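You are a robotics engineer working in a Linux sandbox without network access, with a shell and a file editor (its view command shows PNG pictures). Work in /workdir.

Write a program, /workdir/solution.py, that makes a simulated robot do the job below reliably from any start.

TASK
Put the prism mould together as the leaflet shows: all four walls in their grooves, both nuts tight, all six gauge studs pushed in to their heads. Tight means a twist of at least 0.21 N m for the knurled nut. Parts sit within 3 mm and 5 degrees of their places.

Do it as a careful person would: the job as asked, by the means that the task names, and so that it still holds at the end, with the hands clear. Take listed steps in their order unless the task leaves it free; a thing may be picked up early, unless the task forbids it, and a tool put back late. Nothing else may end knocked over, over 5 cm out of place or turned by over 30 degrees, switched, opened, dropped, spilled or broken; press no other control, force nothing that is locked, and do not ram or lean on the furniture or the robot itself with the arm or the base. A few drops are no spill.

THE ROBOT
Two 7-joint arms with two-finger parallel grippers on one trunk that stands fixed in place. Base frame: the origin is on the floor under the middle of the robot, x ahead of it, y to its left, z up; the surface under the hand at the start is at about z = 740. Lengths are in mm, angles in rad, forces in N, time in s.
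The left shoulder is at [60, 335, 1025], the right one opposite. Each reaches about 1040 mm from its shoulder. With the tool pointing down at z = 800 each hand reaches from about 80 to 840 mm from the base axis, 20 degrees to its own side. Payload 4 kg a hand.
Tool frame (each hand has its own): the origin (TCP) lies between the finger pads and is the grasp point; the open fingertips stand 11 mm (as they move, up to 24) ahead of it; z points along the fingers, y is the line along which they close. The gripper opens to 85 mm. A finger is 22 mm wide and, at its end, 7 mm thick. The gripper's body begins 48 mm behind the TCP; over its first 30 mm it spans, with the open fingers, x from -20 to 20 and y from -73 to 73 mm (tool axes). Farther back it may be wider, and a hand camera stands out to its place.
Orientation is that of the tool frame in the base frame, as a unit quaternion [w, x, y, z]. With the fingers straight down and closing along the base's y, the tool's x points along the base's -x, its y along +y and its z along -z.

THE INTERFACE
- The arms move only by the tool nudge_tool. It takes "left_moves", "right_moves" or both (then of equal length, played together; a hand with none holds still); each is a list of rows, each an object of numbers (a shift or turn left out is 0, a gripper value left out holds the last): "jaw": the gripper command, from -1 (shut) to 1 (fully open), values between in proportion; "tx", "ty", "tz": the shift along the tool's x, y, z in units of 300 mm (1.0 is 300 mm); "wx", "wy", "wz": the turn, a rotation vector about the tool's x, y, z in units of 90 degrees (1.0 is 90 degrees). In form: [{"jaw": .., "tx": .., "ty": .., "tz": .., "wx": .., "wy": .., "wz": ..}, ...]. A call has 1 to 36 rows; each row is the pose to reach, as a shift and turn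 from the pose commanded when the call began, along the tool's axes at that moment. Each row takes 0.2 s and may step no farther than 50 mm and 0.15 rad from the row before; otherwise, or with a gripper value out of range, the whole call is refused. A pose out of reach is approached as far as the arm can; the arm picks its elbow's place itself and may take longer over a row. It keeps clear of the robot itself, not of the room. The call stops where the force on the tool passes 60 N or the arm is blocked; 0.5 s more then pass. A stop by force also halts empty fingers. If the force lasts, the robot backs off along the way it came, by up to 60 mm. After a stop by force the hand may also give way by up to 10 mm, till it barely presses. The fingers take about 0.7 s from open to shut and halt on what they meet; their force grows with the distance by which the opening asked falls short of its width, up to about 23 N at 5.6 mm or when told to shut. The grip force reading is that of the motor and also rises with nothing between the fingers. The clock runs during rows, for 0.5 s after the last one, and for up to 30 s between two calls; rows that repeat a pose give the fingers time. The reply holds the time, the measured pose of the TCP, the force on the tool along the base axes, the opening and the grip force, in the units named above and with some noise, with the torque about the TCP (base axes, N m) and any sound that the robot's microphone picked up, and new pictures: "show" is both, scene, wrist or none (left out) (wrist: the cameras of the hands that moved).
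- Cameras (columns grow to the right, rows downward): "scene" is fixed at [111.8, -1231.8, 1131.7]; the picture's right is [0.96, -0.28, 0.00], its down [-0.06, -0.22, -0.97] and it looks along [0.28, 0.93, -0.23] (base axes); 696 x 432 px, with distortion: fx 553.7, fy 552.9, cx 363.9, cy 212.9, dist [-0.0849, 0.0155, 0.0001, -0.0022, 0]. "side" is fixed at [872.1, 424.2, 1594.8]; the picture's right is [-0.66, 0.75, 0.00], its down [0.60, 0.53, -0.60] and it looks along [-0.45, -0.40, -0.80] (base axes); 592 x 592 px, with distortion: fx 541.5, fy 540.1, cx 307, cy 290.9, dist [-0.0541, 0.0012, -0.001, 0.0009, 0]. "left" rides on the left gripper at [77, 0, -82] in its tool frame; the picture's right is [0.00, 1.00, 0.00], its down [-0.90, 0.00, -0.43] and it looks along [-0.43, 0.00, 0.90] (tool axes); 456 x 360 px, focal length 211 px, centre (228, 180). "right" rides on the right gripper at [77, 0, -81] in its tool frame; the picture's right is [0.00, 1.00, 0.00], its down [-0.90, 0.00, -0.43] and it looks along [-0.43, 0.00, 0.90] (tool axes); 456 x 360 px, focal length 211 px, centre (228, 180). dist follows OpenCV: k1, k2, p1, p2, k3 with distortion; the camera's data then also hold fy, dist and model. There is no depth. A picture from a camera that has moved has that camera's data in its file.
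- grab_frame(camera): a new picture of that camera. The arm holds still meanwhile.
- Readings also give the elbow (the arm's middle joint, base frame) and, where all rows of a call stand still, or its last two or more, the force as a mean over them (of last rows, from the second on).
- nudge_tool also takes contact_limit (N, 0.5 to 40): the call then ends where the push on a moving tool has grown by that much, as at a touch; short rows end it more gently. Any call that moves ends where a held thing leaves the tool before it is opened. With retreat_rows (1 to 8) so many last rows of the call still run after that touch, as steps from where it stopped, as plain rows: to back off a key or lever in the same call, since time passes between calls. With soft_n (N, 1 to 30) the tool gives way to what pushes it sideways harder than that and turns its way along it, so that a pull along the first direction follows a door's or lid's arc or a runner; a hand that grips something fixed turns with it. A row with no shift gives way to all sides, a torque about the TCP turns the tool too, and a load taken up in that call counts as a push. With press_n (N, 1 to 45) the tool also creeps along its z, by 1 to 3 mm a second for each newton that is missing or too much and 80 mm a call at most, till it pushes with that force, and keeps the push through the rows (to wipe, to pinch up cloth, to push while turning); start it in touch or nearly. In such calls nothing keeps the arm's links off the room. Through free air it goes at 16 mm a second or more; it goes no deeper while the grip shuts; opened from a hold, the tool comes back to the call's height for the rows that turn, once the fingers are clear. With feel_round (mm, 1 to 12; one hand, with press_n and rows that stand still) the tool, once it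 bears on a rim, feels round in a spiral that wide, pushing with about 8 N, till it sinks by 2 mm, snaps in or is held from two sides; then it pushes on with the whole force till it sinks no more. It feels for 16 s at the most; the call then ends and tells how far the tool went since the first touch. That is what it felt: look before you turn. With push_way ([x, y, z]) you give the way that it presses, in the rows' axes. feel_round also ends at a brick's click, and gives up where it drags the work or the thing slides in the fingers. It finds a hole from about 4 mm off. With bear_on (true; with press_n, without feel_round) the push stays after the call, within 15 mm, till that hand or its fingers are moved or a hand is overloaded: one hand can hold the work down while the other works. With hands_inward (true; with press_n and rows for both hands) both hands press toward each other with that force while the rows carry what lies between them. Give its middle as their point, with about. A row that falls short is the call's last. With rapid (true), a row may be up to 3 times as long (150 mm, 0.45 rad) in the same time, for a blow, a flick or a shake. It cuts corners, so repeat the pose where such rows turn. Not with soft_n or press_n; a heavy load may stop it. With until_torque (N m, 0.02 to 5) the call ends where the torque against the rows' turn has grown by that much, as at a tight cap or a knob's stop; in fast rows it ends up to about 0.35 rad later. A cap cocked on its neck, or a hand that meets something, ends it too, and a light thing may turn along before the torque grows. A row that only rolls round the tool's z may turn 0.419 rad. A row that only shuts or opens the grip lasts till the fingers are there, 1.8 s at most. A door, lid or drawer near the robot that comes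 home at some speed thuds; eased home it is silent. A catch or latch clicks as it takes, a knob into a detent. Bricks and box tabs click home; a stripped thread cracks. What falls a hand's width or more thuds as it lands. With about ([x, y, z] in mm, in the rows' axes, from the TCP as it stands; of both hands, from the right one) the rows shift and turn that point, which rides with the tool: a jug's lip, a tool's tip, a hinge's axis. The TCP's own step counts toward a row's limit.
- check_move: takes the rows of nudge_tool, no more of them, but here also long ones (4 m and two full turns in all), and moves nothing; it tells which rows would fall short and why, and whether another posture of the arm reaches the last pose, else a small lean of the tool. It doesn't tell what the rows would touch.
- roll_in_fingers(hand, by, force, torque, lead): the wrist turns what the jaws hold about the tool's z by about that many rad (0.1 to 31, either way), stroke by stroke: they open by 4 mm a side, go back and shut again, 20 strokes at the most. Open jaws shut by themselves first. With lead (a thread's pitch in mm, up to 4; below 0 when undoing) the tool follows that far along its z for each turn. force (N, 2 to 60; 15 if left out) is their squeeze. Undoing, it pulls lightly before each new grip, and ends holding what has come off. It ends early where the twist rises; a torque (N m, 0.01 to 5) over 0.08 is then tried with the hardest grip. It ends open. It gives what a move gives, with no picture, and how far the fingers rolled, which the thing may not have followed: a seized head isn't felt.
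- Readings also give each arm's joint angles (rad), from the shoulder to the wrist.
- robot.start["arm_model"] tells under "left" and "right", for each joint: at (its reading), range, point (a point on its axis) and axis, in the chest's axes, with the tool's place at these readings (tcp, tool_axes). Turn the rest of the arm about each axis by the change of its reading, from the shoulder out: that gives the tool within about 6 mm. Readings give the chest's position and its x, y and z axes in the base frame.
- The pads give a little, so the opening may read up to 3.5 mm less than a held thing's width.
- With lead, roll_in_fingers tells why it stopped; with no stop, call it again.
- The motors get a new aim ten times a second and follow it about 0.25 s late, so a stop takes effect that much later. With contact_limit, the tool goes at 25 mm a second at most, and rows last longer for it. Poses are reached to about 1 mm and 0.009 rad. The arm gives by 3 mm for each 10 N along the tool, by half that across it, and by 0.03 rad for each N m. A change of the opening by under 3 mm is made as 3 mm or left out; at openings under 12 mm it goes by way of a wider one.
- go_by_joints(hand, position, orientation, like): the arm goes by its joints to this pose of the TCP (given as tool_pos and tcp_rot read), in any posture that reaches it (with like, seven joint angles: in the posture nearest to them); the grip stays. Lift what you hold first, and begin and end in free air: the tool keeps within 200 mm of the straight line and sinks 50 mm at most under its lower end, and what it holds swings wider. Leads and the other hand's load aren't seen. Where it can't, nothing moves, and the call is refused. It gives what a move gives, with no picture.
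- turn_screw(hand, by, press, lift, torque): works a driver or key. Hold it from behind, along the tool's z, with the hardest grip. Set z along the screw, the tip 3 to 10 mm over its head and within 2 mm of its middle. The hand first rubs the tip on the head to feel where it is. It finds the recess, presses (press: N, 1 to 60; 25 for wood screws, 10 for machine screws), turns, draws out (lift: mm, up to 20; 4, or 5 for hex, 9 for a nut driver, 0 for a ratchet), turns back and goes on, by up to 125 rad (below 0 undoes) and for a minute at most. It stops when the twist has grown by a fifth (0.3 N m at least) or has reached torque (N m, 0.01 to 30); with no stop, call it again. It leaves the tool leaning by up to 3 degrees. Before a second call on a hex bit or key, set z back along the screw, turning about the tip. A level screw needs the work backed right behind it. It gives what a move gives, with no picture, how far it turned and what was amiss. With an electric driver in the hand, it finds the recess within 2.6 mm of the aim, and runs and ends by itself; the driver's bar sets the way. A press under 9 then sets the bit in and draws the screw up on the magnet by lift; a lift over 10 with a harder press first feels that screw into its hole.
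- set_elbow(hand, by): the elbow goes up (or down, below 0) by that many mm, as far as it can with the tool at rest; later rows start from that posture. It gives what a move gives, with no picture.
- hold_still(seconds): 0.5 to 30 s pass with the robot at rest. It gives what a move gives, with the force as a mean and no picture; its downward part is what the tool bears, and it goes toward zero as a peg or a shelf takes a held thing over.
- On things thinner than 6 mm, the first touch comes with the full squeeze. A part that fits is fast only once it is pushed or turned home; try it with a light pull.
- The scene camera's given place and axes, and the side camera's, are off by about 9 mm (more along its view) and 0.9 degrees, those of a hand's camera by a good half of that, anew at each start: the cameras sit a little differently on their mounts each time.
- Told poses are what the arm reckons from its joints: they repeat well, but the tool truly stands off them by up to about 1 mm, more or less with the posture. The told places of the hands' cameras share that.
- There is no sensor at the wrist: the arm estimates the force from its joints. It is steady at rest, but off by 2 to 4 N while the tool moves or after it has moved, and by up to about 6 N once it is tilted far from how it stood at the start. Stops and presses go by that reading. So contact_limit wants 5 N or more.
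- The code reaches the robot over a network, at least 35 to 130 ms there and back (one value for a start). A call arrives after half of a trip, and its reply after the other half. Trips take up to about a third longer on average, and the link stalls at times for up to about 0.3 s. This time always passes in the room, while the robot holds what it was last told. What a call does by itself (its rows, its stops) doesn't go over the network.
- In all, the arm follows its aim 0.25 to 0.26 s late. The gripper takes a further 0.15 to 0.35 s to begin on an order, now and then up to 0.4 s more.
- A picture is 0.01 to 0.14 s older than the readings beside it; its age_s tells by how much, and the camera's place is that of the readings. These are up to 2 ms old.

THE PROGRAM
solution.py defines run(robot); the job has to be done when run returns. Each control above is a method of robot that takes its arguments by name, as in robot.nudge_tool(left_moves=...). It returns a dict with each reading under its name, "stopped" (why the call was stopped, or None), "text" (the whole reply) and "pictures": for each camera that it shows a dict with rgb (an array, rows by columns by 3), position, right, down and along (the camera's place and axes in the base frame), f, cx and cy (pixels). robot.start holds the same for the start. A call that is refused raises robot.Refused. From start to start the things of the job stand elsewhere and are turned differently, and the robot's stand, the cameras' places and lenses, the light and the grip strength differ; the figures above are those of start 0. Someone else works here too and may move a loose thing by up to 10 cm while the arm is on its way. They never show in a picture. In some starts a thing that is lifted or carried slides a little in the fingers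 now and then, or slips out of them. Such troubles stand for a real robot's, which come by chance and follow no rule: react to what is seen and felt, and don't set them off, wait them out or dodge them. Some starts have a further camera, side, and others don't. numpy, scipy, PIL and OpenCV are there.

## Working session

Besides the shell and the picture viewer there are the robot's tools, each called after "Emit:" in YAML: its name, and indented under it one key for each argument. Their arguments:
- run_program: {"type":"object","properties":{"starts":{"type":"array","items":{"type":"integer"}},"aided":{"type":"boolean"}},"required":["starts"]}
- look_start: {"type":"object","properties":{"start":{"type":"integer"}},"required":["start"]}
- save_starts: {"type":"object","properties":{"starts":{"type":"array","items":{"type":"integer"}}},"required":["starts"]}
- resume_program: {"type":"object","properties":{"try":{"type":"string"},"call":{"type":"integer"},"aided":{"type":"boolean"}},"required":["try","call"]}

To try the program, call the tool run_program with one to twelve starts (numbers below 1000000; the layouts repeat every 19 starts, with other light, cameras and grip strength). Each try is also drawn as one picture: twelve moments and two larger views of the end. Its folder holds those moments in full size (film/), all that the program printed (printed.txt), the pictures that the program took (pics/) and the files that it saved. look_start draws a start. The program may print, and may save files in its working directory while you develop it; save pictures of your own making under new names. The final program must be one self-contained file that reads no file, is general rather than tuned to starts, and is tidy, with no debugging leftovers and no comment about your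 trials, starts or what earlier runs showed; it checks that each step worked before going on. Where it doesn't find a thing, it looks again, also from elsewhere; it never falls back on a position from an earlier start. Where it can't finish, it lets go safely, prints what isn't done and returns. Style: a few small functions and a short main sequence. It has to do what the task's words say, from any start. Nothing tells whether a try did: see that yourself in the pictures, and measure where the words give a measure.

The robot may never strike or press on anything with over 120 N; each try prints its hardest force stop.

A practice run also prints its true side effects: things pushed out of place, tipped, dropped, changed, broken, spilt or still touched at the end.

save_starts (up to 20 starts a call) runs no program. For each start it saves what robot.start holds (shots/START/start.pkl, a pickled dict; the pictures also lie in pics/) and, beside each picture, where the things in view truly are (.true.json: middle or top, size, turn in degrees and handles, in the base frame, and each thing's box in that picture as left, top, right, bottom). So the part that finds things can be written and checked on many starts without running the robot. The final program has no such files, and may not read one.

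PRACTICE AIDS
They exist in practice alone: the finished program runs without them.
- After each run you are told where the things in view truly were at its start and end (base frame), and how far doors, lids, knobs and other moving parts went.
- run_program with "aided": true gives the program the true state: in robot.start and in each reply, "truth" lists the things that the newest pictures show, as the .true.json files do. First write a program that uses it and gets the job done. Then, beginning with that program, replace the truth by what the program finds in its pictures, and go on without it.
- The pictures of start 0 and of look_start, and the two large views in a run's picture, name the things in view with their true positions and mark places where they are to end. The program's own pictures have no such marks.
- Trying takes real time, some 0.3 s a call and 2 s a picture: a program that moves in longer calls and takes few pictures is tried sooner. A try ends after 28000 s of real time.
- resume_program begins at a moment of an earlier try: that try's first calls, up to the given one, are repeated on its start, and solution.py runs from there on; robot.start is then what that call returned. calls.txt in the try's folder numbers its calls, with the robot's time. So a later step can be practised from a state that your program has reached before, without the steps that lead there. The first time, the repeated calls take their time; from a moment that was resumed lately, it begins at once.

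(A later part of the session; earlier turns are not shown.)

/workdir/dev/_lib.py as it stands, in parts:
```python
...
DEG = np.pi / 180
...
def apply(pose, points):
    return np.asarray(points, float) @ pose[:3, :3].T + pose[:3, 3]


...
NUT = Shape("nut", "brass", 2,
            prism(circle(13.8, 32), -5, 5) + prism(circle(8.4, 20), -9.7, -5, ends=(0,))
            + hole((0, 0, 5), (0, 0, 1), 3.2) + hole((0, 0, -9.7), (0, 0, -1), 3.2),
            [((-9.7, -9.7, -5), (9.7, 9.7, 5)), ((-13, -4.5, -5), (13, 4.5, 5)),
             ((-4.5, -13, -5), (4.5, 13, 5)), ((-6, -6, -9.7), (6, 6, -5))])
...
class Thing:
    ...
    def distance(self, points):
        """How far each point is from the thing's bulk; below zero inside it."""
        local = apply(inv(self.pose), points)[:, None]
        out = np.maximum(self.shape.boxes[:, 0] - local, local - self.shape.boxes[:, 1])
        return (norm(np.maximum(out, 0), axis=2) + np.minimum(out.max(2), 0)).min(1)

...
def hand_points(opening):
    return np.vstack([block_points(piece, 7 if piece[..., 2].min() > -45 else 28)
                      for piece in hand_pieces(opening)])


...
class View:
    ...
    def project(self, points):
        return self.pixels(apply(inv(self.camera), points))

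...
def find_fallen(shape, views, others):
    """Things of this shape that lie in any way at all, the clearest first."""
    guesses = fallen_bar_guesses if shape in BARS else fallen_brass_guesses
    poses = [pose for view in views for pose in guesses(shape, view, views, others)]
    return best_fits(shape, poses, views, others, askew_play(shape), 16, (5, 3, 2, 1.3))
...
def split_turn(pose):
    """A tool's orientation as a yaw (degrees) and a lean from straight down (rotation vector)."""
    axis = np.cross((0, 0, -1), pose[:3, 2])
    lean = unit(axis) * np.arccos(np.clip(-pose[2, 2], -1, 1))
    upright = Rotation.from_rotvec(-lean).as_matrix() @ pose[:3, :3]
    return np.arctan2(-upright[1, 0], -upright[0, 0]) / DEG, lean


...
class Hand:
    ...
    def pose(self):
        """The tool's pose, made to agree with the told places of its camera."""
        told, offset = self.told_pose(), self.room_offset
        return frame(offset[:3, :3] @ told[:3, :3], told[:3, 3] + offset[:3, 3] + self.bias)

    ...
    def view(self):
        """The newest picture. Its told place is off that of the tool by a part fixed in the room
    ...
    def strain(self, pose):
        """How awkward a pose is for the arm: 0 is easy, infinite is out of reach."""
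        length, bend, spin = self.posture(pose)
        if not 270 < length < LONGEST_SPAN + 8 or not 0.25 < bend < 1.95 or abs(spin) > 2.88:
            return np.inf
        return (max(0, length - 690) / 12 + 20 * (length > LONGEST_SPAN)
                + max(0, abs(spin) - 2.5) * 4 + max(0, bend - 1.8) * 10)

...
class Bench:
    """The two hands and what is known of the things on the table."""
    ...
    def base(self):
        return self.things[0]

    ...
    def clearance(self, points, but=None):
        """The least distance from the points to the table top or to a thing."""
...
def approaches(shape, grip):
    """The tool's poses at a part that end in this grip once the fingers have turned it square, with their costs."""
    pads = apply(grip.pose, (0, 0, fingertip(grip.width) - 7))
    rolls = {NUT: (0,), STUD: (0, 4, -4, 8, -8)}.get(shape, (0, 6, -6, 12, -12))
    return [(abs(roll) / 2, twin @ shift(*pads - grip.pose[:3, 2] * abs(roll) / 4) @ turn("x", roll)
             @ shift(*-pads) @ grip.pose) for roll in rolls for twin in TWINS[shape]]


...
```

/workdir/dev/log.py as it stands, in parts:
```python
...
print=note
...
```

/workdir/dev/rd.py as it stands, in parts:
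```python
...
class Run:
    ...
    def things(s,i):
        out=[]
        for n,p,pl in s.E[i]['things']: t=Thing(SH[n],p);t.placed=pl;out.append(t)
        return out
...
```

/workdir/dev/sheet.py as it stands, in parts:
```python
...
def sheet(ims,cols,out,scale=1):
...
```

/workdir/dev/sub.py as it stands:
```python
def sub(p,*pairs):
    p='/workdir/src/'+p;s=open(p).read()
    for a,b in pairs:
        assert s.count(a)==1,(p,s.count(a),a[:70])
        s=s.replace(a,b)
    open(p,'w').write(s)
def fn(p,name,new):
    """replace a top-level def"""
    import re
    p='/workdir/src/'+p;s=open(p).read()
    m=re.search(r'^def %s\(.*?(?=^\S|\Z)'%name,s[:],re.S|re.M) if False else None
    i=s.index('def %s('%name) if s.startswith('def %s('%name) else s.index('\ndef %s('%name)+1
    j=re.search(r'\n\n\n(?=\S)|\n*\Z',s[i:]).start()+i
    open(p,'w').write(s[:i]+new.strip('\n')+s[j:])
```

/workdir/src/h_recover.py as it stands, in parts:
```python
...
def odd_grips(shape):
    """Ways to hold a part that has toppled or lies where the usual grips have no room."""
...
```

Emit:
run_program:
  starts: [104,115,118,36,106,110]

```text
start 104: the program ran to its end; ended at 1379 s after 650 calls; force stops 0; side effects: mould nut1 is still touched; picture: runs/020_start104/film.png
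truly, at the start (base frame, mm): mould base middle [491.0, -19.0, 774.0], turned -94.0 degrees; end plate middle [313.0, -126.0, 760.0], turned 13.0 degrees; end plate middle [439.0, 172.0, 760.0], turned 70.0 degrees; mould wall middle [674.0, 171.0, 760.0], turned 91.0 degrees; mould wall middle [396.0, 325.0, 766.0], turned -94.0 degrees; mould wall middle [600.0, 347.0, 760.0], turned 106.0 degrees; mould wall middle [496.0, 317.0, 766.0], turned -94.0 degrees; gauge stud middle [338.0, -268.0, 747.0], turned -93.0 degrees; gauge stud middle [421.0, -302.0, 747.0], turned -80.0 degrees; gauge stud middle [468.0, -278.0, 747.0], turned -70.0 degrees; gauge stud middle [382.0, -393.0, 747.0], turned -79.0 degrees; gauge stud middle [444.0, -390.0, 747.0], turned -96.0 degrees; gauge stud middle [520.0, -359.0, 747.0], turned -104.0 degrees; knurled nut middle [569.0, -235.0, 747.0], turned -148.0 degrees; knurled nut middle [417.0, -172.0, 747.0], turned -57.0 degrees; wooden holder middle [421.0, 323.0, 748.0], turned -94.0 degrees
truly, at the end (base frame, mm): mould base middle [491.0, -19.0, 774.0], turned -94.0 degrees; end plate middle [484.0, -107.0, 774.0], turned -94.0 degrees; end plate middle [498.0, 69.0, 774.0], turned 86.0 degrees; mould wall middle [674.0, 171.0, 760.0], turned 91.0 degrees; mould wall middle [396.0, 325.0, 766.0], turned -94.0 degrees; mould wall middle [600.0, 347.0, 760.0], turned 106.0 degrees; mould wall middle [496.0, 317.0, 766.0], turned -94.0 degrees; gauge stud middle [338.0, -268.0, 747.0], turned -93.0 degrees; gauge stud middle [421.0, -302.0, 747.0], turned -80.0 degrees; gauge stud middle [468.0, -278.0, 747.0], turned -70.0 degrees; gauge stud middle [382.0, -393.0, 747.0], turned -79.0 degrees; gauge stud middle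 [444.0, -390.0, 747.0], turned -96.0 degrees; gauge stud middle [520.0, -359.0, 747.0], turned -104.0 degrees; knurled nut middle [576.0, -114.0, 807.0], turned 130.0 degrees; knurled nut middle [406.0, 76.0, 810.0], turned -167.0 degrees; wooden holder middle [421.0, 323.0, 748.0], turned -94.0 degrees

start 115: the program ran to its end; ended at 1656 s after 828 calls; force stops 0; side effects: mould nut1 on the floor; picture: runs/020_start115/film.png
truly, at the start (base frame, mm): mould base middle [565.0, 91.0, 774.0], turned -77.0 degrees; end plate middle [360.0, -88.0, 760.0], turned -11.0 degrees; end plate middle [613.0, 326.0, 760.0], turned 86.0 degrees; mould wall middle [545.0, 470.0, 766.0], turned -77.0 degrees; mould wall middle [408.0, 288.0, 760.0], turned 91.0 degrees; mould wall middle [390.0, 524.0, 760.0], turned 95.0 degrees; mould wall middle [731.0, 186.0, 760.0], turned 90.0 degrees; gauge stud middle [447.0, -131.0, 747.0], turned -80.0 degrees; gauge stud middle [499.0, -120.0, 747.0], turned -100.0 degrees; gauge stud middle [655.0, -131.0, 747.0], turned -93.0 degrees; gauge stud middle [392.0, -247.0, 747.0], turned -60.0 degrees; gauge stud middle [493.0, -188.0, 747.0], turned -90.0 degrees; gauge stud middle [597.0, -112.0, 747.0], turned -115.0 degrees; knurled nut middle [622.0, -253.0, 747.0], turned 24.0 degrees; knurled nut middle [619.0, -193.0, 747.0], turned -128.0 degrees; wooden holder middle [619.0, 487.0, 748.0], turned -77.0 degrees
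truly, at the end (base frame, mm): mould base middle [565.0, 91.0, 774.0], turned -77.0 degrees; end plate middle [584.0, 5.0, 774.0], turned -77.0 degrees; end plate middle [545.0, 178.0, 774.0], turned 103.0 degrees; mould wall middle [545.0, 470.0, 766.0], turned -77.0 degrees; mould wall middle [408.0, 288.0, 760.0], turned 91.0 degrees; mould wall middle [390.0, 524.0, 760.0], turned 95.0 degrees; mould wall middle [731.0, 186.0, 760.0], turned 90.0 degrees; gauge stud middle [447.0, -131.0, 747.0], turned -80.0 degrees; gauge stud middle [499.0, -120.0, 747.0], turned -100.0 degrees; gauge stud middle [655.0, -131.0, 747.0], turned -93.0 degrees; gauge stud middle [392.0, -247.0, 747.0], turned -60.0 degrees; gauge stud middle [493.0, -188.0, 747.0], turned -90.0 degrees; gauge stud middle [597.0, -112.0, 747.0], turned -115.0 degrees; knurled nut middle [622.0, -253.0, 747.0], turned 24.0 degrees; knurled nut middle [32.0, -617.0, 7.0], turned 130.0 degrees; wooden holder middle [619.0, 487.0, 748.0], turned -77.0 degrees

start 118: the program ran to its end; ended at 681 s after 306 calls; force stops 0; side effects: none; picture: runs/020_start118/film.png
truly, at the start (base frame, mm): mould base middle [534.0, -59.0, 774.0], turned 91.0 degrees; end plate middle [554.0, -209.0, 760.0], turned -91.0 degrees; end plate middle [634.0, 102.0, 760.0], turned -101.0 degrees; mould wall middle [364.0, 114.0, 760.0], turned 103.0 degrees; mould wall middle [555.0, 335.0, 766.0], turned -87.0 degrees; mould wall middle [434.0, 275.0, 760.0], turned -88.0 degrees; mould wall middle [589.0, 180.0, 760.0], turned 168.0 degrees; gauge stud middle [415.0, -265.0, 747.0], turned -70.0 degrees; gauge stud middle [620.0, -297.0, 747.0], turned -126.0 degrees; gauge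 stud middle [491.0, -296.0, 747.0], turned -106.0 degrees; gauge stud middle [373.0, -395.0, 747.0], turned -98.0 degrees; gauge stud middle [465.0, -401.0, 747.0], turned -91.0 degrees; gauge stud middle [563.0, -334.0, 747.0], turned -113.0 degrees; knurled nut middle [520.0, -461.0, 747.0], turned -44.0 degrees; knurled nut middle [362.0, -223.0, 747.0], turned -118.0 degrees; wooden holder middle [580.0, 336.0, 748.0], turned -87.0 degrees
truly, at the end (base frame, mm):

start 36: the program ran to its end; ended at 636 s after 290 calls; force stops 0; side effects: none; picture: runs/020_start36/film.png
truly, at the start (base frame, mm): mould base middle [487.0, 127.0, 774.0], turned 103.0 degrees; end plate middle [675.0, -143.0, 760.0], turned -105.0 degrees; end plate middle [564.0, 324.0, 760.0], turned 75.0 degrees; mould wall middle [368.0, 381.0, 760.0], turned -97.0 degrees; mould wall middle [687.0, 528.0, 760.0], turned 122.0 degrees; mould wall middle [534.0, 460.0, 766.0], turned -84.0 degrees; mould wall middle [584.0, 465.0, 766.0], turned -84.0 degrees; gauge stud middle [375.0, -133.0, 747.0], turned -121.0 degrees; gauge stud middle [504.0, -135.0, 747.0], turned -96.0 degrees; gauge stud middle [624.0, -66.0, 747.0], turned -96.0 degrees; gauge stud middle [443.0, -100.0, 747.0], turned -117.0 degrees; gauge stud middle [467.0, -234.0, 747.0], turned -117.0 degrees; gauge stud middle [522.0, -241.0, 747.0], turned -83.0 degrees; knurled nut middle [367.0, -245.0, 747.0], turned -35.0 degrees; knurled nut middle [648.0, -239.0, 747.0], turned -62.0 degrees; wooden holder middle [509.0, 457.0, 748.0], turned -84.0 degrees
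truly, at the end (base frame, mm): mould base middle [487.0, 127.0, 774.0], turned 103.0 degrees; end plate middle [506.0, 40.0, 774.0], turned -77.0 degrees; end plate middle [467.0, 213.0, 774.0], turned 103.0 degrees; mould wall middle [368.0, 381.0, 760.0], turned -97.0 degrees; mould wall middle [687.0, 528.0, 760.0], turned 122.0 degrees; mould wall middle [534.0, 460.0, 766.0], turned -84.0 degrees; mould wall middle [584.0, 464.0, 766.0], turned -84.0 degrees; gauge stud middle [375.0, -133.0, 747.0], turned -121.0 degrees; gauge stud middle [504.0, -135.0, 747.0], turned -96.0 degrees; gauge stud middle [624.0, -66.0, 747.0], turned -96.0 degrees; gauge stud middle [443.0, -100.0, 747.0], turned -117.0 degrees; gauge stud middle [467.0, -234.0, 747.0], turned -117.0 degrees; gauge stud middle [522.0, -241.0, 747.0], turned -83.0 degrees; knurled nut middle [380.0, -70.0, 747.0], turned 58.0 degrees; knurled nut middle [530.0, -40.0, 754.0], turned 180.0 degrees; leaflet middle [883.0, 178.0, 873.0], turned -84.0 degrees

start 106: the program ran to its end; ended at 681 s after 308 calls; force stops 0; side effects: none; picture: runs/020_start106/film.png
truly, at the start (base frame, mm): mould base middle [586.0, 86.0, 774.0], turned -90.0 degrees; end plate middle [616.0, -97.0, 760.0], turned -87.0 degrees; end plate middle [412.0, 88.0, 760.0], turned -5.0 degrees; mould wall middle [693.0, 275.0, 760.0], turned -164.0 degrees; mould wall middle [555.0, 436.0, 766.0], turned -85.0 degrees; mould wall middle [443.0, 442.0, 760.0], turned -86.0 degrees; mould wall middle [655.0, 445.0, 766.0], turned -85.0 degrees; gauge stud middle [485.0, -70.0, 747.0], turned -101.0 degrees; gauge stud middle [431.0, -75.0, 747.0], turned -71.0 degrees; gauge stud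 middle [532.0, -153.0, 747.0], turned -95.0 degrees; gauge stud middle [461.0, -147.0, 747.0], turned -119.0 degrees; gauge stud middle [648.0, -210.0, 747.0], turned -94.0 degrees; gauge stud middle [656.0, -283.0, 747.0], turned -55.0 degrees; knurled nut middle [748.0, 149.0, 747.0], turned 65.0 degrees; knurled nut middle [733.0, -197.0, 747.0], turned 74.0 degrees; wooden holder middle [580.0, 438.0, 748.0], turned -85.0 degrees
truly, at the end (base frame, mm): mould base middle [586.0, 86.0, 774.0], turned -90.0 degrees; end plate middle [586.0, -2.0, 774.0], turned -90.0 degrees; end plate middle [585.0, 174.0, 774.0], turned 90.0 degrees; mould wall middle [693.0, 275.0, 760.0], turned -164.0 degrees; mould wall middle [555.0, 436.0, 766.0], turned -85.0 degrees; mould wall middle [443.0, 442.0, 760.0], turned -86.0 degrees; mould wall middle [655.0, 445.0, 766.0], turned -85.0 degrees; gauge stud middle [485.0, -70.0, 747.0], turned -101.0 degrees; gauge stud middle [431.0, -75.0, 747.0], turned -71.0 degrees; gauge stud middle [532.0, -153.0, 747.0], turned -95.0 degrees; gauge stud middle [461.0, -148.0, 747.0], turned -119.0 degrees; gauge stud middle [648.0, -210.0, 747.0], turned -94.0 degrees; gauge stud middle [656.0, -283.0, 747.0], turned -55.0 degrees; knurled nut middle [748.0, 149.0, 747.0], turned 65.0 degrees; knurled nut middle [404.0, 107.0, 754.0], turned 0.0 degrees; wooden holder middle [580.0, 438.0, 748.0], turned -85.0 degrees

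start 110: the program ran to its end; ended at 1396 s after 663 calls; force stops 0; side effects: none; picture: runs/020_start110/film.png
truly, at the start (base frame, mm): mould base middle [549.0, -84.0, 774.0], turned -90.0 degrees; end plate middle [523.0, -246.0, 760.0], turned 100.0 degrees; end plate middle [496.0, 85.0, 760.0], turned 104.0 degrees; mould wall middle [678.0, 228.0, 760.0], turned 56.0 degrees; mould wall middle [436.0, 280.0, 766.0], turned -77.0 degrees; mould wall middle [485.0, 291.0, 766.0], turned -77.0 degrees; mould wall middle [534.0, 302.0, 766.0], turned -77.0 degrees; gauge stud middle [351.0, -275.0, 747.0], turned -119.0 degrees; gauge stud middle [580.0, -315.0, 747.0], turned -78.0 degrees; gauge stud middle [521.0, -342.0, 747.0], turned -112.0 degrees; gauge stud middle [428.0, -464.0, 747.0], turned -75.0 degrees; gauge stud middle [599.0, -422.0, 747.0], turned -52.0 degrees; gauge stud middle [412.0, -330.0, 747.0], turned -114.0 degrees; knurled nut middle [720.0, -326.0, 747.0], turned 62.0 degrees; knurled nut middle [366.0, -395.0, 747.0], turned -50.0 degrees; wooden holder middle [461.0, 286.0, 748.0], turned -77.0 degrees
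truly, at the end (base frame, mm): mould base middle [549.0, -84.0, 774.0], turned -90.0 degrees; end plate middle [549.0, 5.0, 774.0], turned 90.0 degrees; end plate middle [549.0, -171.0, 774.0], turned -90.0 degrees; mould wall middle [678.0, 228.0, 760.0], turned 56.0 degrees; mould wall middle [436.0, 280.0, 766.0], turned -77.0 degrees; mould wall middle [485.0, 291.0, 766.0], turned -77.0 degrees; mould wall middle [534.0, 302.0, 766.0], turned -77.0 degrees; gauge stud middle [351.0, -275.0, 747.0], turned -119.0 degrees; gauge stud middle [580.0, -315.0, 747.0], turned -78.0 degrees; gauge stud middle [521.0, -342.0, 747.0], turned -112.0 degrees; gauge stud middle [428.0, -464.0, 747.0], turned -75.0 degrees; gauge stud middle [599.0, -422.0, 747.0], turned -52.0 degrees; gauge stud middle [412.0, -330.0, 747.0], turned -114.0 degrees; knurled nut middle [380.0, 0.0, 747.0], turned 104.0 degrees; knurled nut middle [526.0, -19.0, 768.0], turned 74.0 degrees; leaflet middle [893.0, -151.0, 873.0], turned -86.0 degrees
```

```bash
cd /workdir/runs; for s in 118 36 106 110 115; do echo "=== $s"; grep -v "  view\|  > \| mould \|held \|   off\|attempt\|stock \(leaf\|end\|wall\|gauge\)\|seated\|moved\|calibrate" 020_start$s/dbg.txt | awk '/DROP 1/{p=1} p||/unw/' | cut -c1-150 | tail -32; done
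```

```text
=== 118
 242  525.9 stock nut [ 468. -242.  750.] 0.76 [426.  81. 750.] 0.71?
 254  559.8 fallen? nut 0.84 4 [426.11  80.08 744.97] [ 0.  0. -1.] True
 268  584.4 fallen? wall 0.67 2 [ 275.59 -528.97  828.12] [-0.63 -0.16 -0.76] False
 268  584.4 fallen? wall 0.59 1 [271.78  -0.17 814.37] [-0.78  0.3  -0.54] False
 268  584.4 fallen? wall 0.51 1 [729.11  18.37 801.41] [ 0.48 -0.34 -0.81] False
 268  584.4 fallen? wall 0.49 2 [ 263.37 -530.49  825.48] [-0.63 -0.3  -0.71] False
 268  584.4 fallen? wall 0.42 1 [373.6   50.88 810.83] [ 0.62  0.08 -0.78] False
 282  613.5 fallen? wall 0.80 3 [363.77 115.76 759.86] [-0. -0.  1.] True
 282  613.5 == nut right [426.11  80.08 744.97] width 28 cost 8.00 lean [-0. -0. -0.]
 292  650.0 close look 0.76 [-1.02 1.03 1.32 | -0.34 1.68 -0.55]
 296  657.3 gripped 27.10 37.6 [0.01 0.29 -0.17 | -0.30 -0.13 0.28]
 306  680.9 Traceback (most recent call last):
  File "solution.py", line 1859, in run
    try: _run(robot)
         ~~~~^^^^^^^
  File "solution.py", line 1768, in run
    work(bench, places, [0] + [25, -25, 10, -10] * 4)
    ~~~~^^^^^^^^^^^^^^^^^^^^^^^^^^^^^^^^^^^^^^^^^^^^^
  File "solution.py", line 1756, in work
    tidy(bench, places, swing)
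    ~~~~^^^^^^^^^^^^^^^^^^^^^^
  File "solution.py", line 1722, in tidy
    rescue(bench, part)
    ~~~~~~^^^^^^^^^^^^^
  File "solution.py", line 1709, in rescue
    while not relocate(bench, part):
              ~~~~~~~~^^^^^^^^^^^^^
  File "solution.py", line 1697, in relocate
    ways = grips(part.shape, (0, -12, 12, -26, 26)) + odd_grips(part.shape) * part.askew
                                                      ~~~~~~~~~~~~~~~~~~~~~~^~~~~~~~~~~~
TypeError: can't multiply sequence by non-int of type 'numpy.bool'

=== 36
 209  451.9 plan nut 0.56 inf
 209  451.9 == nut right [ 648.4  -236.81  749.63] width 28 cost 0.56 lean [-0.  0.  0.]
 213  459.2 close look 0.81 [-0.55 -1.09 0.05 | -0.00 -0.00 -0.03]
 217  466.2 gripped 28.00 31.0 [0.63 -0.26 0.12 | -0.22 0.14 -0.01]
 221  478.4 DROP 2 [497.25 279.23 853.4 ]
 223  481.3 Looking again: the nut slipped out
 257  554.2 stock nut [380. -69. 750.] 0.73
 269  590.2 fallen? nut 0.85 3 [512.92 470.85 758.78] [-0.99 -0.1   0.02] False
 269  590.2 == nut left [512.92 470.85 758.78] width 15 cost 17.89 lean [ 2.1  -5.35  0.  ]
 277  609.4 close look 0.76 [-0.16 0.39 0.40 | 1.16 0.80 -1.09]
 281  617.1 gripped 15.20 30.9 [-0.27 0.34 0.26 | -0.12 -0.22 -0.06]
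 290  636.3 Traceback (most recent call last):
  File "solution.py", line 1859, in run
    try: _run(robot)
         ~~~~^^^^^^^
  File "solution.py", line 1768, in run
    work(bench, places, [0] + [25, -25, 10, -10] * 4)
    ~~~~^^^^^^^^^^^^^^^^^^^^^^^^^^^^^^^^^^^^^^^^^^^^^
  File "solution.py", line 1756, in work
    tidy(bench, places, swing)
    ~~~~^^^^^^^^^^^^^^^^^^^^^^
  File "solution.py", line 1722, in tidy
    rescue(bench, part)
    ~~~~~~^^^^^^^^^^^^^
  File "solution.py", line 1709, in rescue
    while not relocate(bench, part):
              ~~~~~~~~^^^^^^^^^^^^^
  File "solution.py", line 1697, in relocate
    ways = grips(part.shape, (0, -12, 12, -26, 26)) + odd_grips(part.shape) * part.askew
                                                      ~~~~~~~~~~~~~~~~~~~~~~^~~~~~~~~~~~
TypeError: can't multiply sequence by non-int of type 'numpy.bool'

=== 106
 222  479.4 Looking again: the nut slipped out
 227  496.3 unwind right [ 430.81 -369.44  998.45] [-0.63  0.12 -0.45  1.93  3.05 -0.94  3.07]
 229  507.4 unwound [ 380.51 -518.44 1060.75] [-0.54  0.15 -0.    1.64 -0.    1.34  2.29]
 259  572.5 stock nut [749. 150. 750.] 0.88
 261  598.5 unwind left [ 379.93  520.17 1059.52] [-1.46  0.43 -1.35  1.62  0.43  1.43  1.82]
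 263  603.6 unwound [ 379.83  521.57 1060.32] [-0.55  0.15 -0.01  1.64  0.    1.34  2.29]
 275  620.2 fallen? nut 0.79 3 [ 491.06 -127.83  752.48] [-0.99 -0.12  0.  ] False
 287  637.6 fallen? gauge stud 0.80 4 [ 466.98 -134.9   746.9 ] [0. 0. 1.] True
 287  637.6 == nut right [ 491.06 -127.83  752.48] width 28 cost 9.94 lean [-6.51 21.03  0.  ]
 295  654.5 close look 0.81 [1.18 -0.86 0.40 | -0.70 -0.38 -0.89]
 299  662.4 gripped 27.50 25.8 [0.11 -0.07 -0.49 | -0.11 0.14 0.01]
 308  680.6 Traceback (most recent call last):
  File "solution.py", line 1859, in run
    try: _run(robot)
         ~~~~^^^^^^^
  File "solution.py", line 1768, in run
    work(bench, places, [0] + [25, -25, 10, -10] * 4)
    ~~~~^^^^^^^^^^^^^^^^^^^^^^^^^^^^^^^^^^^^^^^^^^^^^
  File "solution.py", line 1756, in work
    tidy(bench, places, swing)
    ~~~~^^^^^^^^^^^^^^^^^^^^^^
  File "solution.py", line 1722, in tidy
    rescue(bench, part)
    ~~~~~~^^^^^^^^^^^^^
  File "solution.py", line 1709, in rescue
    while not relocate(bench, part):
              ~~~~~~~~^^^^^^^^^^^^^
  File "solution.py", line 1697, in relocate
    ways = grips(part.shape, (0, -12, 12, -26, 26)) + odd_grips(part.shape) * part.askew
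                                                      ~~~~~~~~~~~~~~~~~~~~~~^~~~~~~~~~~~
TypeError: can't multiply sequence by non-int of type 'numpy.bool'

=== 110
 469 1001.6 fallen? nut 0.79 2 [378.62   1.19 749.24] [-0.22 -0.    0.98] False
 469 1001.6 fallen? nut 0.70 3 [522.93 -17.4  767.11] [-0.99  0.17 -0.01] False
 483 1026.1 fallen? nut 0.89 4 [379.58   1.38 749.56] [-0. -0.  1.] True
 483 1026.1 Looking again: no hand can take up the nut
 511 1077.4 stock nut [380.   1. 750.] 0.77 [ 427. -447.  750.] 0.46?
 525 1113.4 fallen? nut 0.73 4 [522.98 -17.14 767.01] [-0.99 -0.12 -0.01] False
 525 1113.4 Looking again: no hand can take up the nut
 557 1186.4 stock nut [ 429. -447.  750.] 0.52?
 569 1216.4 fallen? nut 0.88 4 [379.56   1.36 749.6 ] [-0. -0.  1.] True
 583 1242.8 fallen? nut 0.72 4 [523.18 -17.34 766.63] [-1.   -0.   -0.02] False
 597 1266.6 fallen? wall 0.87 1 [237.24 319.17 752.13] [ 0.01 -0.96 -0.28] False
 597 1266.6 fallen? wall 0.75 4 [435.57 280.98 765.64] [0. 0. 1.] True
 597 1266.6 Looking again: no hand can take up the nut
 625 1323.7 stock nut [ 431. -448.  750.] 0.49?
 637 1353.2 fallen? nut 0.87 4 [379.49   1.38 749.6 ] [-0. -0.  1.] True
 663 1396.0 fallen? nut 0.69 3 [522.98 -17.08 767.76] [-1.    0.01 -0.02] False
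 663 1396.0 Looking again: no hand can take up the nut
 663 1396.0 Traceback (most recent call last):
  File "solution.py", line 1859, in run
    try: _run(robot)
         ~~~~^^^^^^^
  File "solution.py", line 1768, in run
    work(bench, places, [0] + [25, -25, 10, -10] * 4)
    ~~~~^^^^^^^^^^^^^^^^^^^^^^^^^^^^^^^^^^^^^^^^^^^^^
  File "solution.py", line 1755, in work
    look_round(bench, swing)
    ~~~~~~~~~~^^^^^^^^^^^^^^
  File "solution.py", line 1856, in look_round
    if _state['rounds']>_drop['n']+5 or _state['t']>2700: raise Enough()
                                                          ^^^^^^^^^^^^^^
<run_path>.Enough

=== 115
 587 1224.4 fallen? nut 0.00 0 [793.56 -24.56 759.92] [-0.99  0.03  0.14] False
 601 1248.5 Looking again: a nut is missing
 629 1299.9 stock nut [ 623. -254.  750.] 0.86 [ 392. -233.  750.] 0.54?
 653 1346.4 fallen? nut 0.36 0 [794.97 -26.65 761.22] [-0.98  0.03 -0.19] False
 686 1408.0 fallen? nut 0.31 0 [763.82 -29.83 802.77] [-0.87 -0.01  0.49] False
 686 1408.0 fallen? nut 0.27 0 [807.9  -96.4  833.92] [-0.83 -0.08  0.55] False
 686 1408.0 fallen? nut 0.21 0 [622.03 -86.08 832.85] [-1.   -0.01  0.1 ] False
 686 1408.0 Looking again: a nut is missing
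 714 1453.1 stock nut [ 623. -253.  750.] 0.86
 726 1482.7 fallen? nut 0.00 0 [801.78 -27.39 757.  ] [-0.5  -0.    0.87] False
 738 1499.2 fallen? nut 0.00 0 [ 924.29 -143.34  752.  ] [-0.87  0.    0.5 ] False
 738 1499.2 Looking again: a nut is missing
 766 1550.8 stock nut [ 623. -253.  750.] 0.86 [ 393. -235.  750.] 0.48?
 790 1595.7 fallen? nut 0.00 0 [796.32 -25.76 759.5 ] [-1.  0.  0.] False
 804 1617.5 fallen? nut 0.39 0 [ 587.79 -106.38  769.32] [-0.83  0.06  0.55] False
 804 1617.5 fallen? nut 0.32 1 [ 488.73 -134.73  762.21] [-0.99 -0.08  0.09] False
 828 1655.7 Looking again: a nut is missing
 828 1655.7 Traceback (most recent call last):
  File "solution.py", line 1859, in run
    try: _run(robot)
         ~~~~^^^^^^^
  File "solution.py", line 1768, in run
    work(bench, places, [0] + [25, -25, 10, -10] * 4)
    ~~~~^^^^^^^^^^^^^^^^^^^^^^^^^^^^^^^^^^^^^^^^^^^^^
  File "solution.py", line 1755, in work
    look_round(bench, swing)
    ~~~~~~~~~~^^^^^^^^^^^^^^
  File "solution.py", line 1856, in look_round
    if _state['rounds']>_drop['n']+5 or _state['t']>2700: raise Enough()
                                                          ^^^^^^^^^^^^^^
<run_path>.Enough
```

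```bash
cd /workdir/dev; python3 - <<'E'
from sub import *
sub('h_recover.py',('+ odd_grips(part.shape) * part.askew','+ (odd_grips(part.shape) if part.askew else [])'))
E
cd ../runs; for s in 104 115 110; do echo "=== $s"; grep -v "  view\|  > \| mould \|held \|   off\|attempt\|stock \|seated\|moved\|calibrate\|plan \|fallen.* 0\.[0-5]" 020_start$s/dbg.txt | awk '/DROP 1/{p=1} p||/unw/' | cut -c1-130 | head -42; done; grep unw 020_start36/dbg.txt; grep -B5 -m2 "no hand can take up" 020_start110/dbg.txt | grep view | tail -1
```

```text
=== 104
 197  434.0 DROP 1 [ 430.26 -168.18  872.31]
 199  436.9 Looking again: the nut slipped out
 243  524.6 fallen? nut 0.84 4 [ 300.82 -109.73  744.88] [ 0.  0. -1.] True
 243  524.6 == nut right [ 300.82 -109.73  744.88] width 28 cost 8.00 lean [-0. -0. -0.]
 251  540.9 close look 0.79 [-0.26 -0.09 1.73 | 0.68 0.91 0.57]
 255  548.2 gripped 27.10 23.7 [0.13 -0.00 -0.03 | 0.17 -0.19 0.19]
 257  551.0 hand over 0.00 [450.     0.   924.01] [ 1. -0.  0.]
 266  573.5 gripped 27.10 23.6 [-0.25 0.27 0.05 | 0.00 -0.11 0.02]
 278  604.9 == nut right [ 412.6  -170.95  749.69] width 28 cost 0.57 lean [-0.  0.  0.]
 284  620.5 close look 0.81 [0.35 -0.97 -0.01 | 0.00 -0.00 -1.02]
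 288  627.3 gripped 27.60 24.0 [-0.46 0.03 0.24 | 0.27 0.10 0.05]
 292  637.9 DROP 2 [526.75 111.72 865.2 ]
 294  640.8 Looking again: the nut slipped out
 336  718.4 fallen? nut 0.89 4 [556.63 172.75 749.56] [-0.  0.  1.] True
 336  718.4 == nut right [414.77 140.29 749.7 ] width 28 cost 0.57 lean [0. 0. 0.]
 342  737.1 close look 0.76 [0.12 -0.42 -0.01 | -0.00 -0.00 0.55]
 346  744.6 gripped 27.10 23.5 [-0.35 0.24 0.16 | -0.15 0.20 0.12]
 350  755.6 DROP 3 [430.35 -24.88 857.46]
 352  758.3 Looking again: the nut slipped out
 396  849.1 fallen? nut 0.86 4 [437.71 -15.83 762.17] [-0.02 -0.    1.  ] False
 396  849.1 == nut right [437.71 -15.83 762.17] width 28 cost 1.50 lean [ 0.63 -1.06  0.  ]
 404  865.4 close look 0.81 [0.39 0.05 -0.15 | -0.17 -1.06 -2.05]
 408  872.2 gripped 28.10 23.9 [-0.12 -0.04 -0.41 | -0.02 0.27 -0.12]
 417  891.8 == nut right [415.  140.  749.7] width 28 cost 0.56 lean [ 0. -0.  0.]
 421  897.8 close look 0.76 [-1.23 -0.82 -0.02 | -0.00 0.00 0.70]
 425  905.2 gripped 28.10 23.9 [-0.15 0.08 0.44 | 0.09 0.12 -0.18]
 429  916.6 DROP 4 [ 505.74 -112.28  851.38]
 431  919.3 Looking again: the nut slipped out
 436  933.4 unwind right [ 413.74 -392.08 1005.98] [-0.79  0.1  -0.55  1.93  3.06 -0.99  3.06]
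 438  943.9 unwound [ 378.94 -519.58 1059.78] [-0.57  0.16 -0.03  1.64  0.    1.34  2.28]
 482 1042.5 fallen? nut 0.81 3 [611.2  -58.22 744.87] [ 0. -0. -1.] True
 482 1042.5 == nut right [611.2  -58.22 744.87] width 28 cost 12.94 lean [ 0. -0.  0.]
 490 1062.2 close look 0.78 [-0.16 -0.53 1.14 | 0.60 -0.19 -0.27]
 494 1069.4 gripped 27.10 24.0 [0.04 -0.42 0.53 | 0.02 -0.22 -0.10]
 496 1072.2 hand over 0.00 [450.     0.   924.01] [ 1. -0.  0.]
 505 1094.0 gripped 27.10 23.7 [-0.16 0.16 -0.18 | -0.19 0.08 -0.03]
 517 1125.3 == nut right [415.  140.  749.7] width 28 cost 0.56 lean [ 0. -0.  0.]
 523 1140.1 close look 0.77 [-0.05 -0.08 -0.02 | -0.00 0.00 1.53]
 527 1146.7 gripped 26.90 23.6 [0.43 0.05 0.37 | -0.15 -0.29 0.03]
 531 1157.1 DROP 5 [429.35 -33.48 874.35]
 533 1159.8 Looking again: the nut slipped out
 577 1242.8 == nut right [440.44 -22.63 762.64] width 28 cost 0.39 lean [ 0.99 -1.04  0.  ]
=== 115
 145  323.7 DROP 1 [577.11 217.79 852.64]
 147  326.7 Looking again: the nut slipped out
 189  414.3 fallen? nut 0.86 4 [610.08 227.46 744.87] [ 0. -0. -1.] True
 189  414.3 == nut left [610.08 227.46 744.87] width 28 cost 8.00 lean [ 0. -0.  0.]
 197  431.0 close look 0.73 [-0.08 -0.24 1.24 | -1.12 1.13 -0.00]
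 201  438.2 gripped 27.60 36.6 [0.38 0.35 0.57 | 0.04 0.07 0.17]
 203  441.0 hand over 0.00 [450.   0. 924.] [ 1. -0. -0.]
 212  465.5 gripped 27.60 36.7 [-0.24 0.91 -0.17 | 0.06 0.15 -0.00]
 224  499.5 == nut left [380.    0.  749.7] width 28 cost 1.43 lean [ 0. -0.  0.]
 230  512.8 close look 0.81 [2.85 0.40 -0.02 | 0.00 -0.00 0.08]
 234  519.7 gripped 27.10 36.7 [-0.02 -0.02 0.42 | 0.28 -0.02 -0.16]
 238  527.2 DROP 2 [493.46  62.49 855.34]
 240  530.2 Looking again: the nut slipped out
 286  635.2 == nut right [493.31  66.19 762.56] width 28 cost 2.02 lean [-0.8   0.72  0.  ]
 296  658.6 close look 0.80 [-0.79 1.86 0.41 | -1.07 -0.61 -1.56]
 300  665.8 gripped 28.10 37.1 [-0.01 -0.39 0.28 | -0.18 0.09 0.08]
 309  686.3 == nut left [415.  -70.  749.7] width 28 cost 1.50 lean [ 0. -0.  0.]
 315  702.4 close look 0.80 [-0.01 0.13 -0.02 | 0.00 0.00 0.12]
 319  709.5 gripped 28.10 37.3 [-0.20 -0.30 0.22 | 0.02 0.21 -0.05]
 323  716.5 DROP 3 [547.87 159.   875.28]
 325  719.2 Looking again: the nut slipped out
 367  802.0 fallen? nut 0.89 4 [411.   107.97 749.59] [-0. -0.  1.] True
 367  802.0 == nut left [411.   107.97 749.7 ] width 28 cost 1.47 lean [ 0. -0.  0.]
 371  811.6 close look 0.80 [0.25 0.33 -0.02 | -0.00 0.00 -0.42]
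 375  818.5 gripped 27.10 37.2 [0.14 0.54 -0.89 | -0.08 0.09 0.18]
 379  825.5 DROP 4 [494.67  52.18 857.83]
 381  828.5 Looking again: the nut slipped out
 423  906.4 fallen? nut 0.86 4 [503.2   56.52 761.83] [-0.04 -0.    1.  ] False
 423  906.4 == nut right [503.2   56.52 761.83] width 28 cost 2.36 lean [1.34 1.55 0.  ]
 433  928.2 close look 0.83 [0.17 -1.50 1.41 | 0.86 -2.00 -1.20]
 437  935.6 gripped 28.10 37.2 [0.01 -0.33 -0.69 | 0.14 -0.33 -0.10]
 447  959.2 == nut left [415.  -70.  749.7] width 28 cost 1.41 lean [ 0. -0.  0.]
 453  974.9 close look 0.80 [0.34 -0.71 -0.02 | 0.00 0.00 0.09]
 457  981.5 gripped 28.10 36.9 [0.36 -0.36 0.26 | 0.18 0.05 -0.02]
 461  988.2 DROP 5 [436.97 126.58 877.37]
 463  991.1 Looking again: the nut slipped out
 531 1104.7 Looking again: a nut is missing
 601 1248.5 Looking again: a nut is missing
 686 1408.0 Looking again: a nut is missing
 738 1499.2 Looking again: a nut is missing
 828 1655.7 Looking again: a nut is missing
 828 1655.7 Traceback (most recent call last):
=== 110
 140  316.8 DROP 1 [604.24 -81.32 876.31]
 142  319.8 Looking again: the nut slipped out
 186  412.0 fallen? nut 0.85 4 [604.43 -81.22 763.15] [-0.04 -0.03  1.  ] False
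 186  412.0 == nut right [604.43 -81.22 763.15] width 28 cost 1.01 lean [-1.79 -2.23 -0.  ]
 194  432.5 close look 0.78 [0.50 -0.26 -0.23 | 1.86 -2.05 -2.88]
 198  440.0 gripped 27.30 43.8 [0.01 0.54 -0.73 | 0.04 0.14 -0.05]
 207  462.6 == nut right [ 366.29 -393.98  749.72] width 28 cost 0.56 lean [-0.  0.  0.]
 212  478.1 close look 0.80 [1.21 -0.48 -0.03 | -0.00 -0.00 -0.77]
 216  486.2 gripped 27.50 43.9 [0.27 0.21 0.19 | -0.06 0.20 0.06]
 220  498.3 DROP 2 [ 443.76 -104.12  858.27]
 222  501.3 Looking again: the nut slipped out
 270  613.8 fallen? nut 0.85 2 [379.71   0.89 749.71] [0. 0. 1.] True
 282  633.5 fallen? nut 0.85 2 [379.76   0.82 749.69] [-0. -0.  1.] True
 294  652.9 fallen? nut 0.89 4 [379.75   0.92 749.57] [-0. -0.  1.] True
 306  671.4 fallen? wall 0.64 2 [ 730.31 -191.55  797.38] [-0.57  0.82 -0.06] False
 320  703.2 fallen? wall 0.75 4 [435.49 280.91 765.7 ] [0. 0. 1.] True
 320  703.2 == nut right [ 444.12 -103.99  763.53] width 28 cost 0.02 lean [ 0.52 -0.41  0.  ]
 330  735.1 close look 0.82 [0.43 -0.47 0.05 | 2.91 0.09 -2.66]
 334  742.5 gripped 27.90 43.7 [0.19 -0.37 -0.48 | -0.01 0.18 -0.08]
 343  760.1 == nut right [450.   70.  749.7] width 28 cost 0.56 lean [ 0. -0.  0.]
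 347  766.2 close look 0.81 [-0.03 -0.20 -0.02 | -0.00 0.00 0.44]
 351  773.2 gripped 27.90 43.9 [-0.24 -0.16 0.61 | -0.14 0.15 0.03]
 355  785.1 DROP 3 [545.25 -26.59 871.4 ]
 357  788.2 Looking again: the nut slipped out
 401  878.2 fallen? nut 0.80 1 [379.66   1.18 749.72] [0. 0. 1.] True
 401  878.2 fallen? nut 0.70 3 [523.01 -17.19 767.02] [-1.   -0.   -0.02] False
 413  896.0 fallen? nut 0.81 1 [379.71   1.04 749.72] [0. 0. 1.] True
 427  920.0 fallen? nut 0.88 4 [379.53   1.4  749.63] [ 0. -0.  1.] True
 427  920.0 Looking again: no hand can take up the nut
 469 1001.6 fallen? nut 0.78 2 [379.61   1.24 749.68] [-0.  0.  1.] True
 469 1001.6 fallen? nut 0.79 2 [378.62   1.19 749.24] [-0.22 -0.    0.98] False
 483 1026.1 fallen? nut 0.89 4 [379.58   1.38 749.56] [-0. -0.  1.] True
 483 1026.1 Looking again: no hand can take up the nut
 525 1113.4 fallen? nut 0.73 4 [522.98 -17.14 767.01] [-0.99 -0.12 -0.01] False
 525 1113.4 Looking again: no hand can take up the nut
 569 1216.4 fallen? nut 0.88 4 [379.56   1.36 749.6 ] [-0. -0.  1.] True
 583 1242.8 fallen? nut 0.72 4 [523.18 -17.34 766.63] [-1.   -0.   -0.02] False
 597 1266.6 fallen? wall 0.75 4 [435.57 280.98 765.64] [0. 0. 1.] True
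 597 1266.6 Looking again: no hand can take up the nut
 637 1353.2 fallen? nut 0.87 4 [379.49   1.38 749.6 ] [-0. -0.  1.] True
 663 1396.0 Looking again: no hand can take up the nut
 663 1396.0 Traceback (most recent call last):
   4    8.7 unwind left [ 380.19  520.45 1059.86] [ 1.58 -0.65  1.44  1.67  0.64  1.58  1.57]
   6   15.6 unwound [ 379.79  519.65 1059.86] [-0.51  0.15  0.03  1.64 -0.01  1.34  2.29]
 483 1026.1   view 131 left
```

```bash
cd /workdir/dev; grep -B4 "fallen? nut 0.73 4" ../runs/020_start110/dbg.txt | head -5; cat > n6.py <<'E'
from rd import *
import _lib
R=Run('020_start110');vi=int(sys.argv[1])
for i in range(2,18): R.view(i)
b=Bench.__new__(Bench);b.hands=[R.H['right'],R.H['left']];b.things=R.things(vi);b.failed_grips=[];b.overviews=[];b.lost=[];b.unclear=[]
V=[R.view(i) for i in range(vi-3,vi+1)];part=find_fallen(NUT,V,b.things)[0];print(inv(b.base.pose)@part.pose,part.score)
b.things.append(part)
for g in odd_grips(NUT):
    if g.width<20:
        for pr,a in approaches(NUT,g):
            t=part.pose@a
            if t[2,2]<-.85:
                P=apply(t,hand_points(29));k=np.argmin(np.min([x.distance(P) for x in b.mould],0))
                print(g.cost,split_turn(t)[1]/DEG,'%.1f'%b.clearance(P,part),hand_points(29)[k],[h.strain(t) for h in b.hands])
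        break
ims=[]
for v,i in zip(V,range(vi-3,vi+1)):
    p=v.project(part.at).astype(int);im=cv2.copyMakeBorder(R.E[i]['picture']['rgb'][...,::-1],60,60,60,60,0)[p[1]:p[1]+120,p[0]:p[0]+120];ims.append(cv2.resize(im,(240,240),interpolation=cv2.INTER_CUBIC))
sheet(ims,4,'/workdir/view/a.png')
E
python3 n6.py $(grep -B4 "fallen? nut 0.73 4" ../runs/020_start110/dbg.txt | grep view | head -4 | tail -1 | awk '{print $4}')
```

```text
 516 1102.3   view 140 right
 519 1106.0   view 141 right
 522 1109.6   view 142 right
 525 1113.4   view 143 right
 525 1113.4 fallen? nut 0.73 4 [522.98 -17.14 767.01] [-0.99 -0.12 -0.01] False
[[ -0.04   0.28   0.96  25.58]
 [ -0.12   0.95  -0.28 -65.61]
 [ -0.99  -0.12  -0.    13.79]
 [  0.     0.     0.     1.  ]] 0.7248883056222594
14.0 [21.08 -6.33  0.  ] -1.8 [-11.    21.5   23.85] [np.float64(0.0), np.float64(0.0)]
14.0 [ 6.65 -2.22  0.  ] -2.7 [-11.    28.5   15.85] [np.float64(0.0), np.float64(0.0)]
14.0 [-7.77  1.9   0.  ] -3.9 [-11.    23.83   4.25] [np.float64(0.2013293261328606), np.float64(0.0)]
14.0 [-22.19   6.04   0.  ] -5.2 [-11.    28.5   -1.55] [np.float64(0.5197639597956645), np.float64(0.0)]
```

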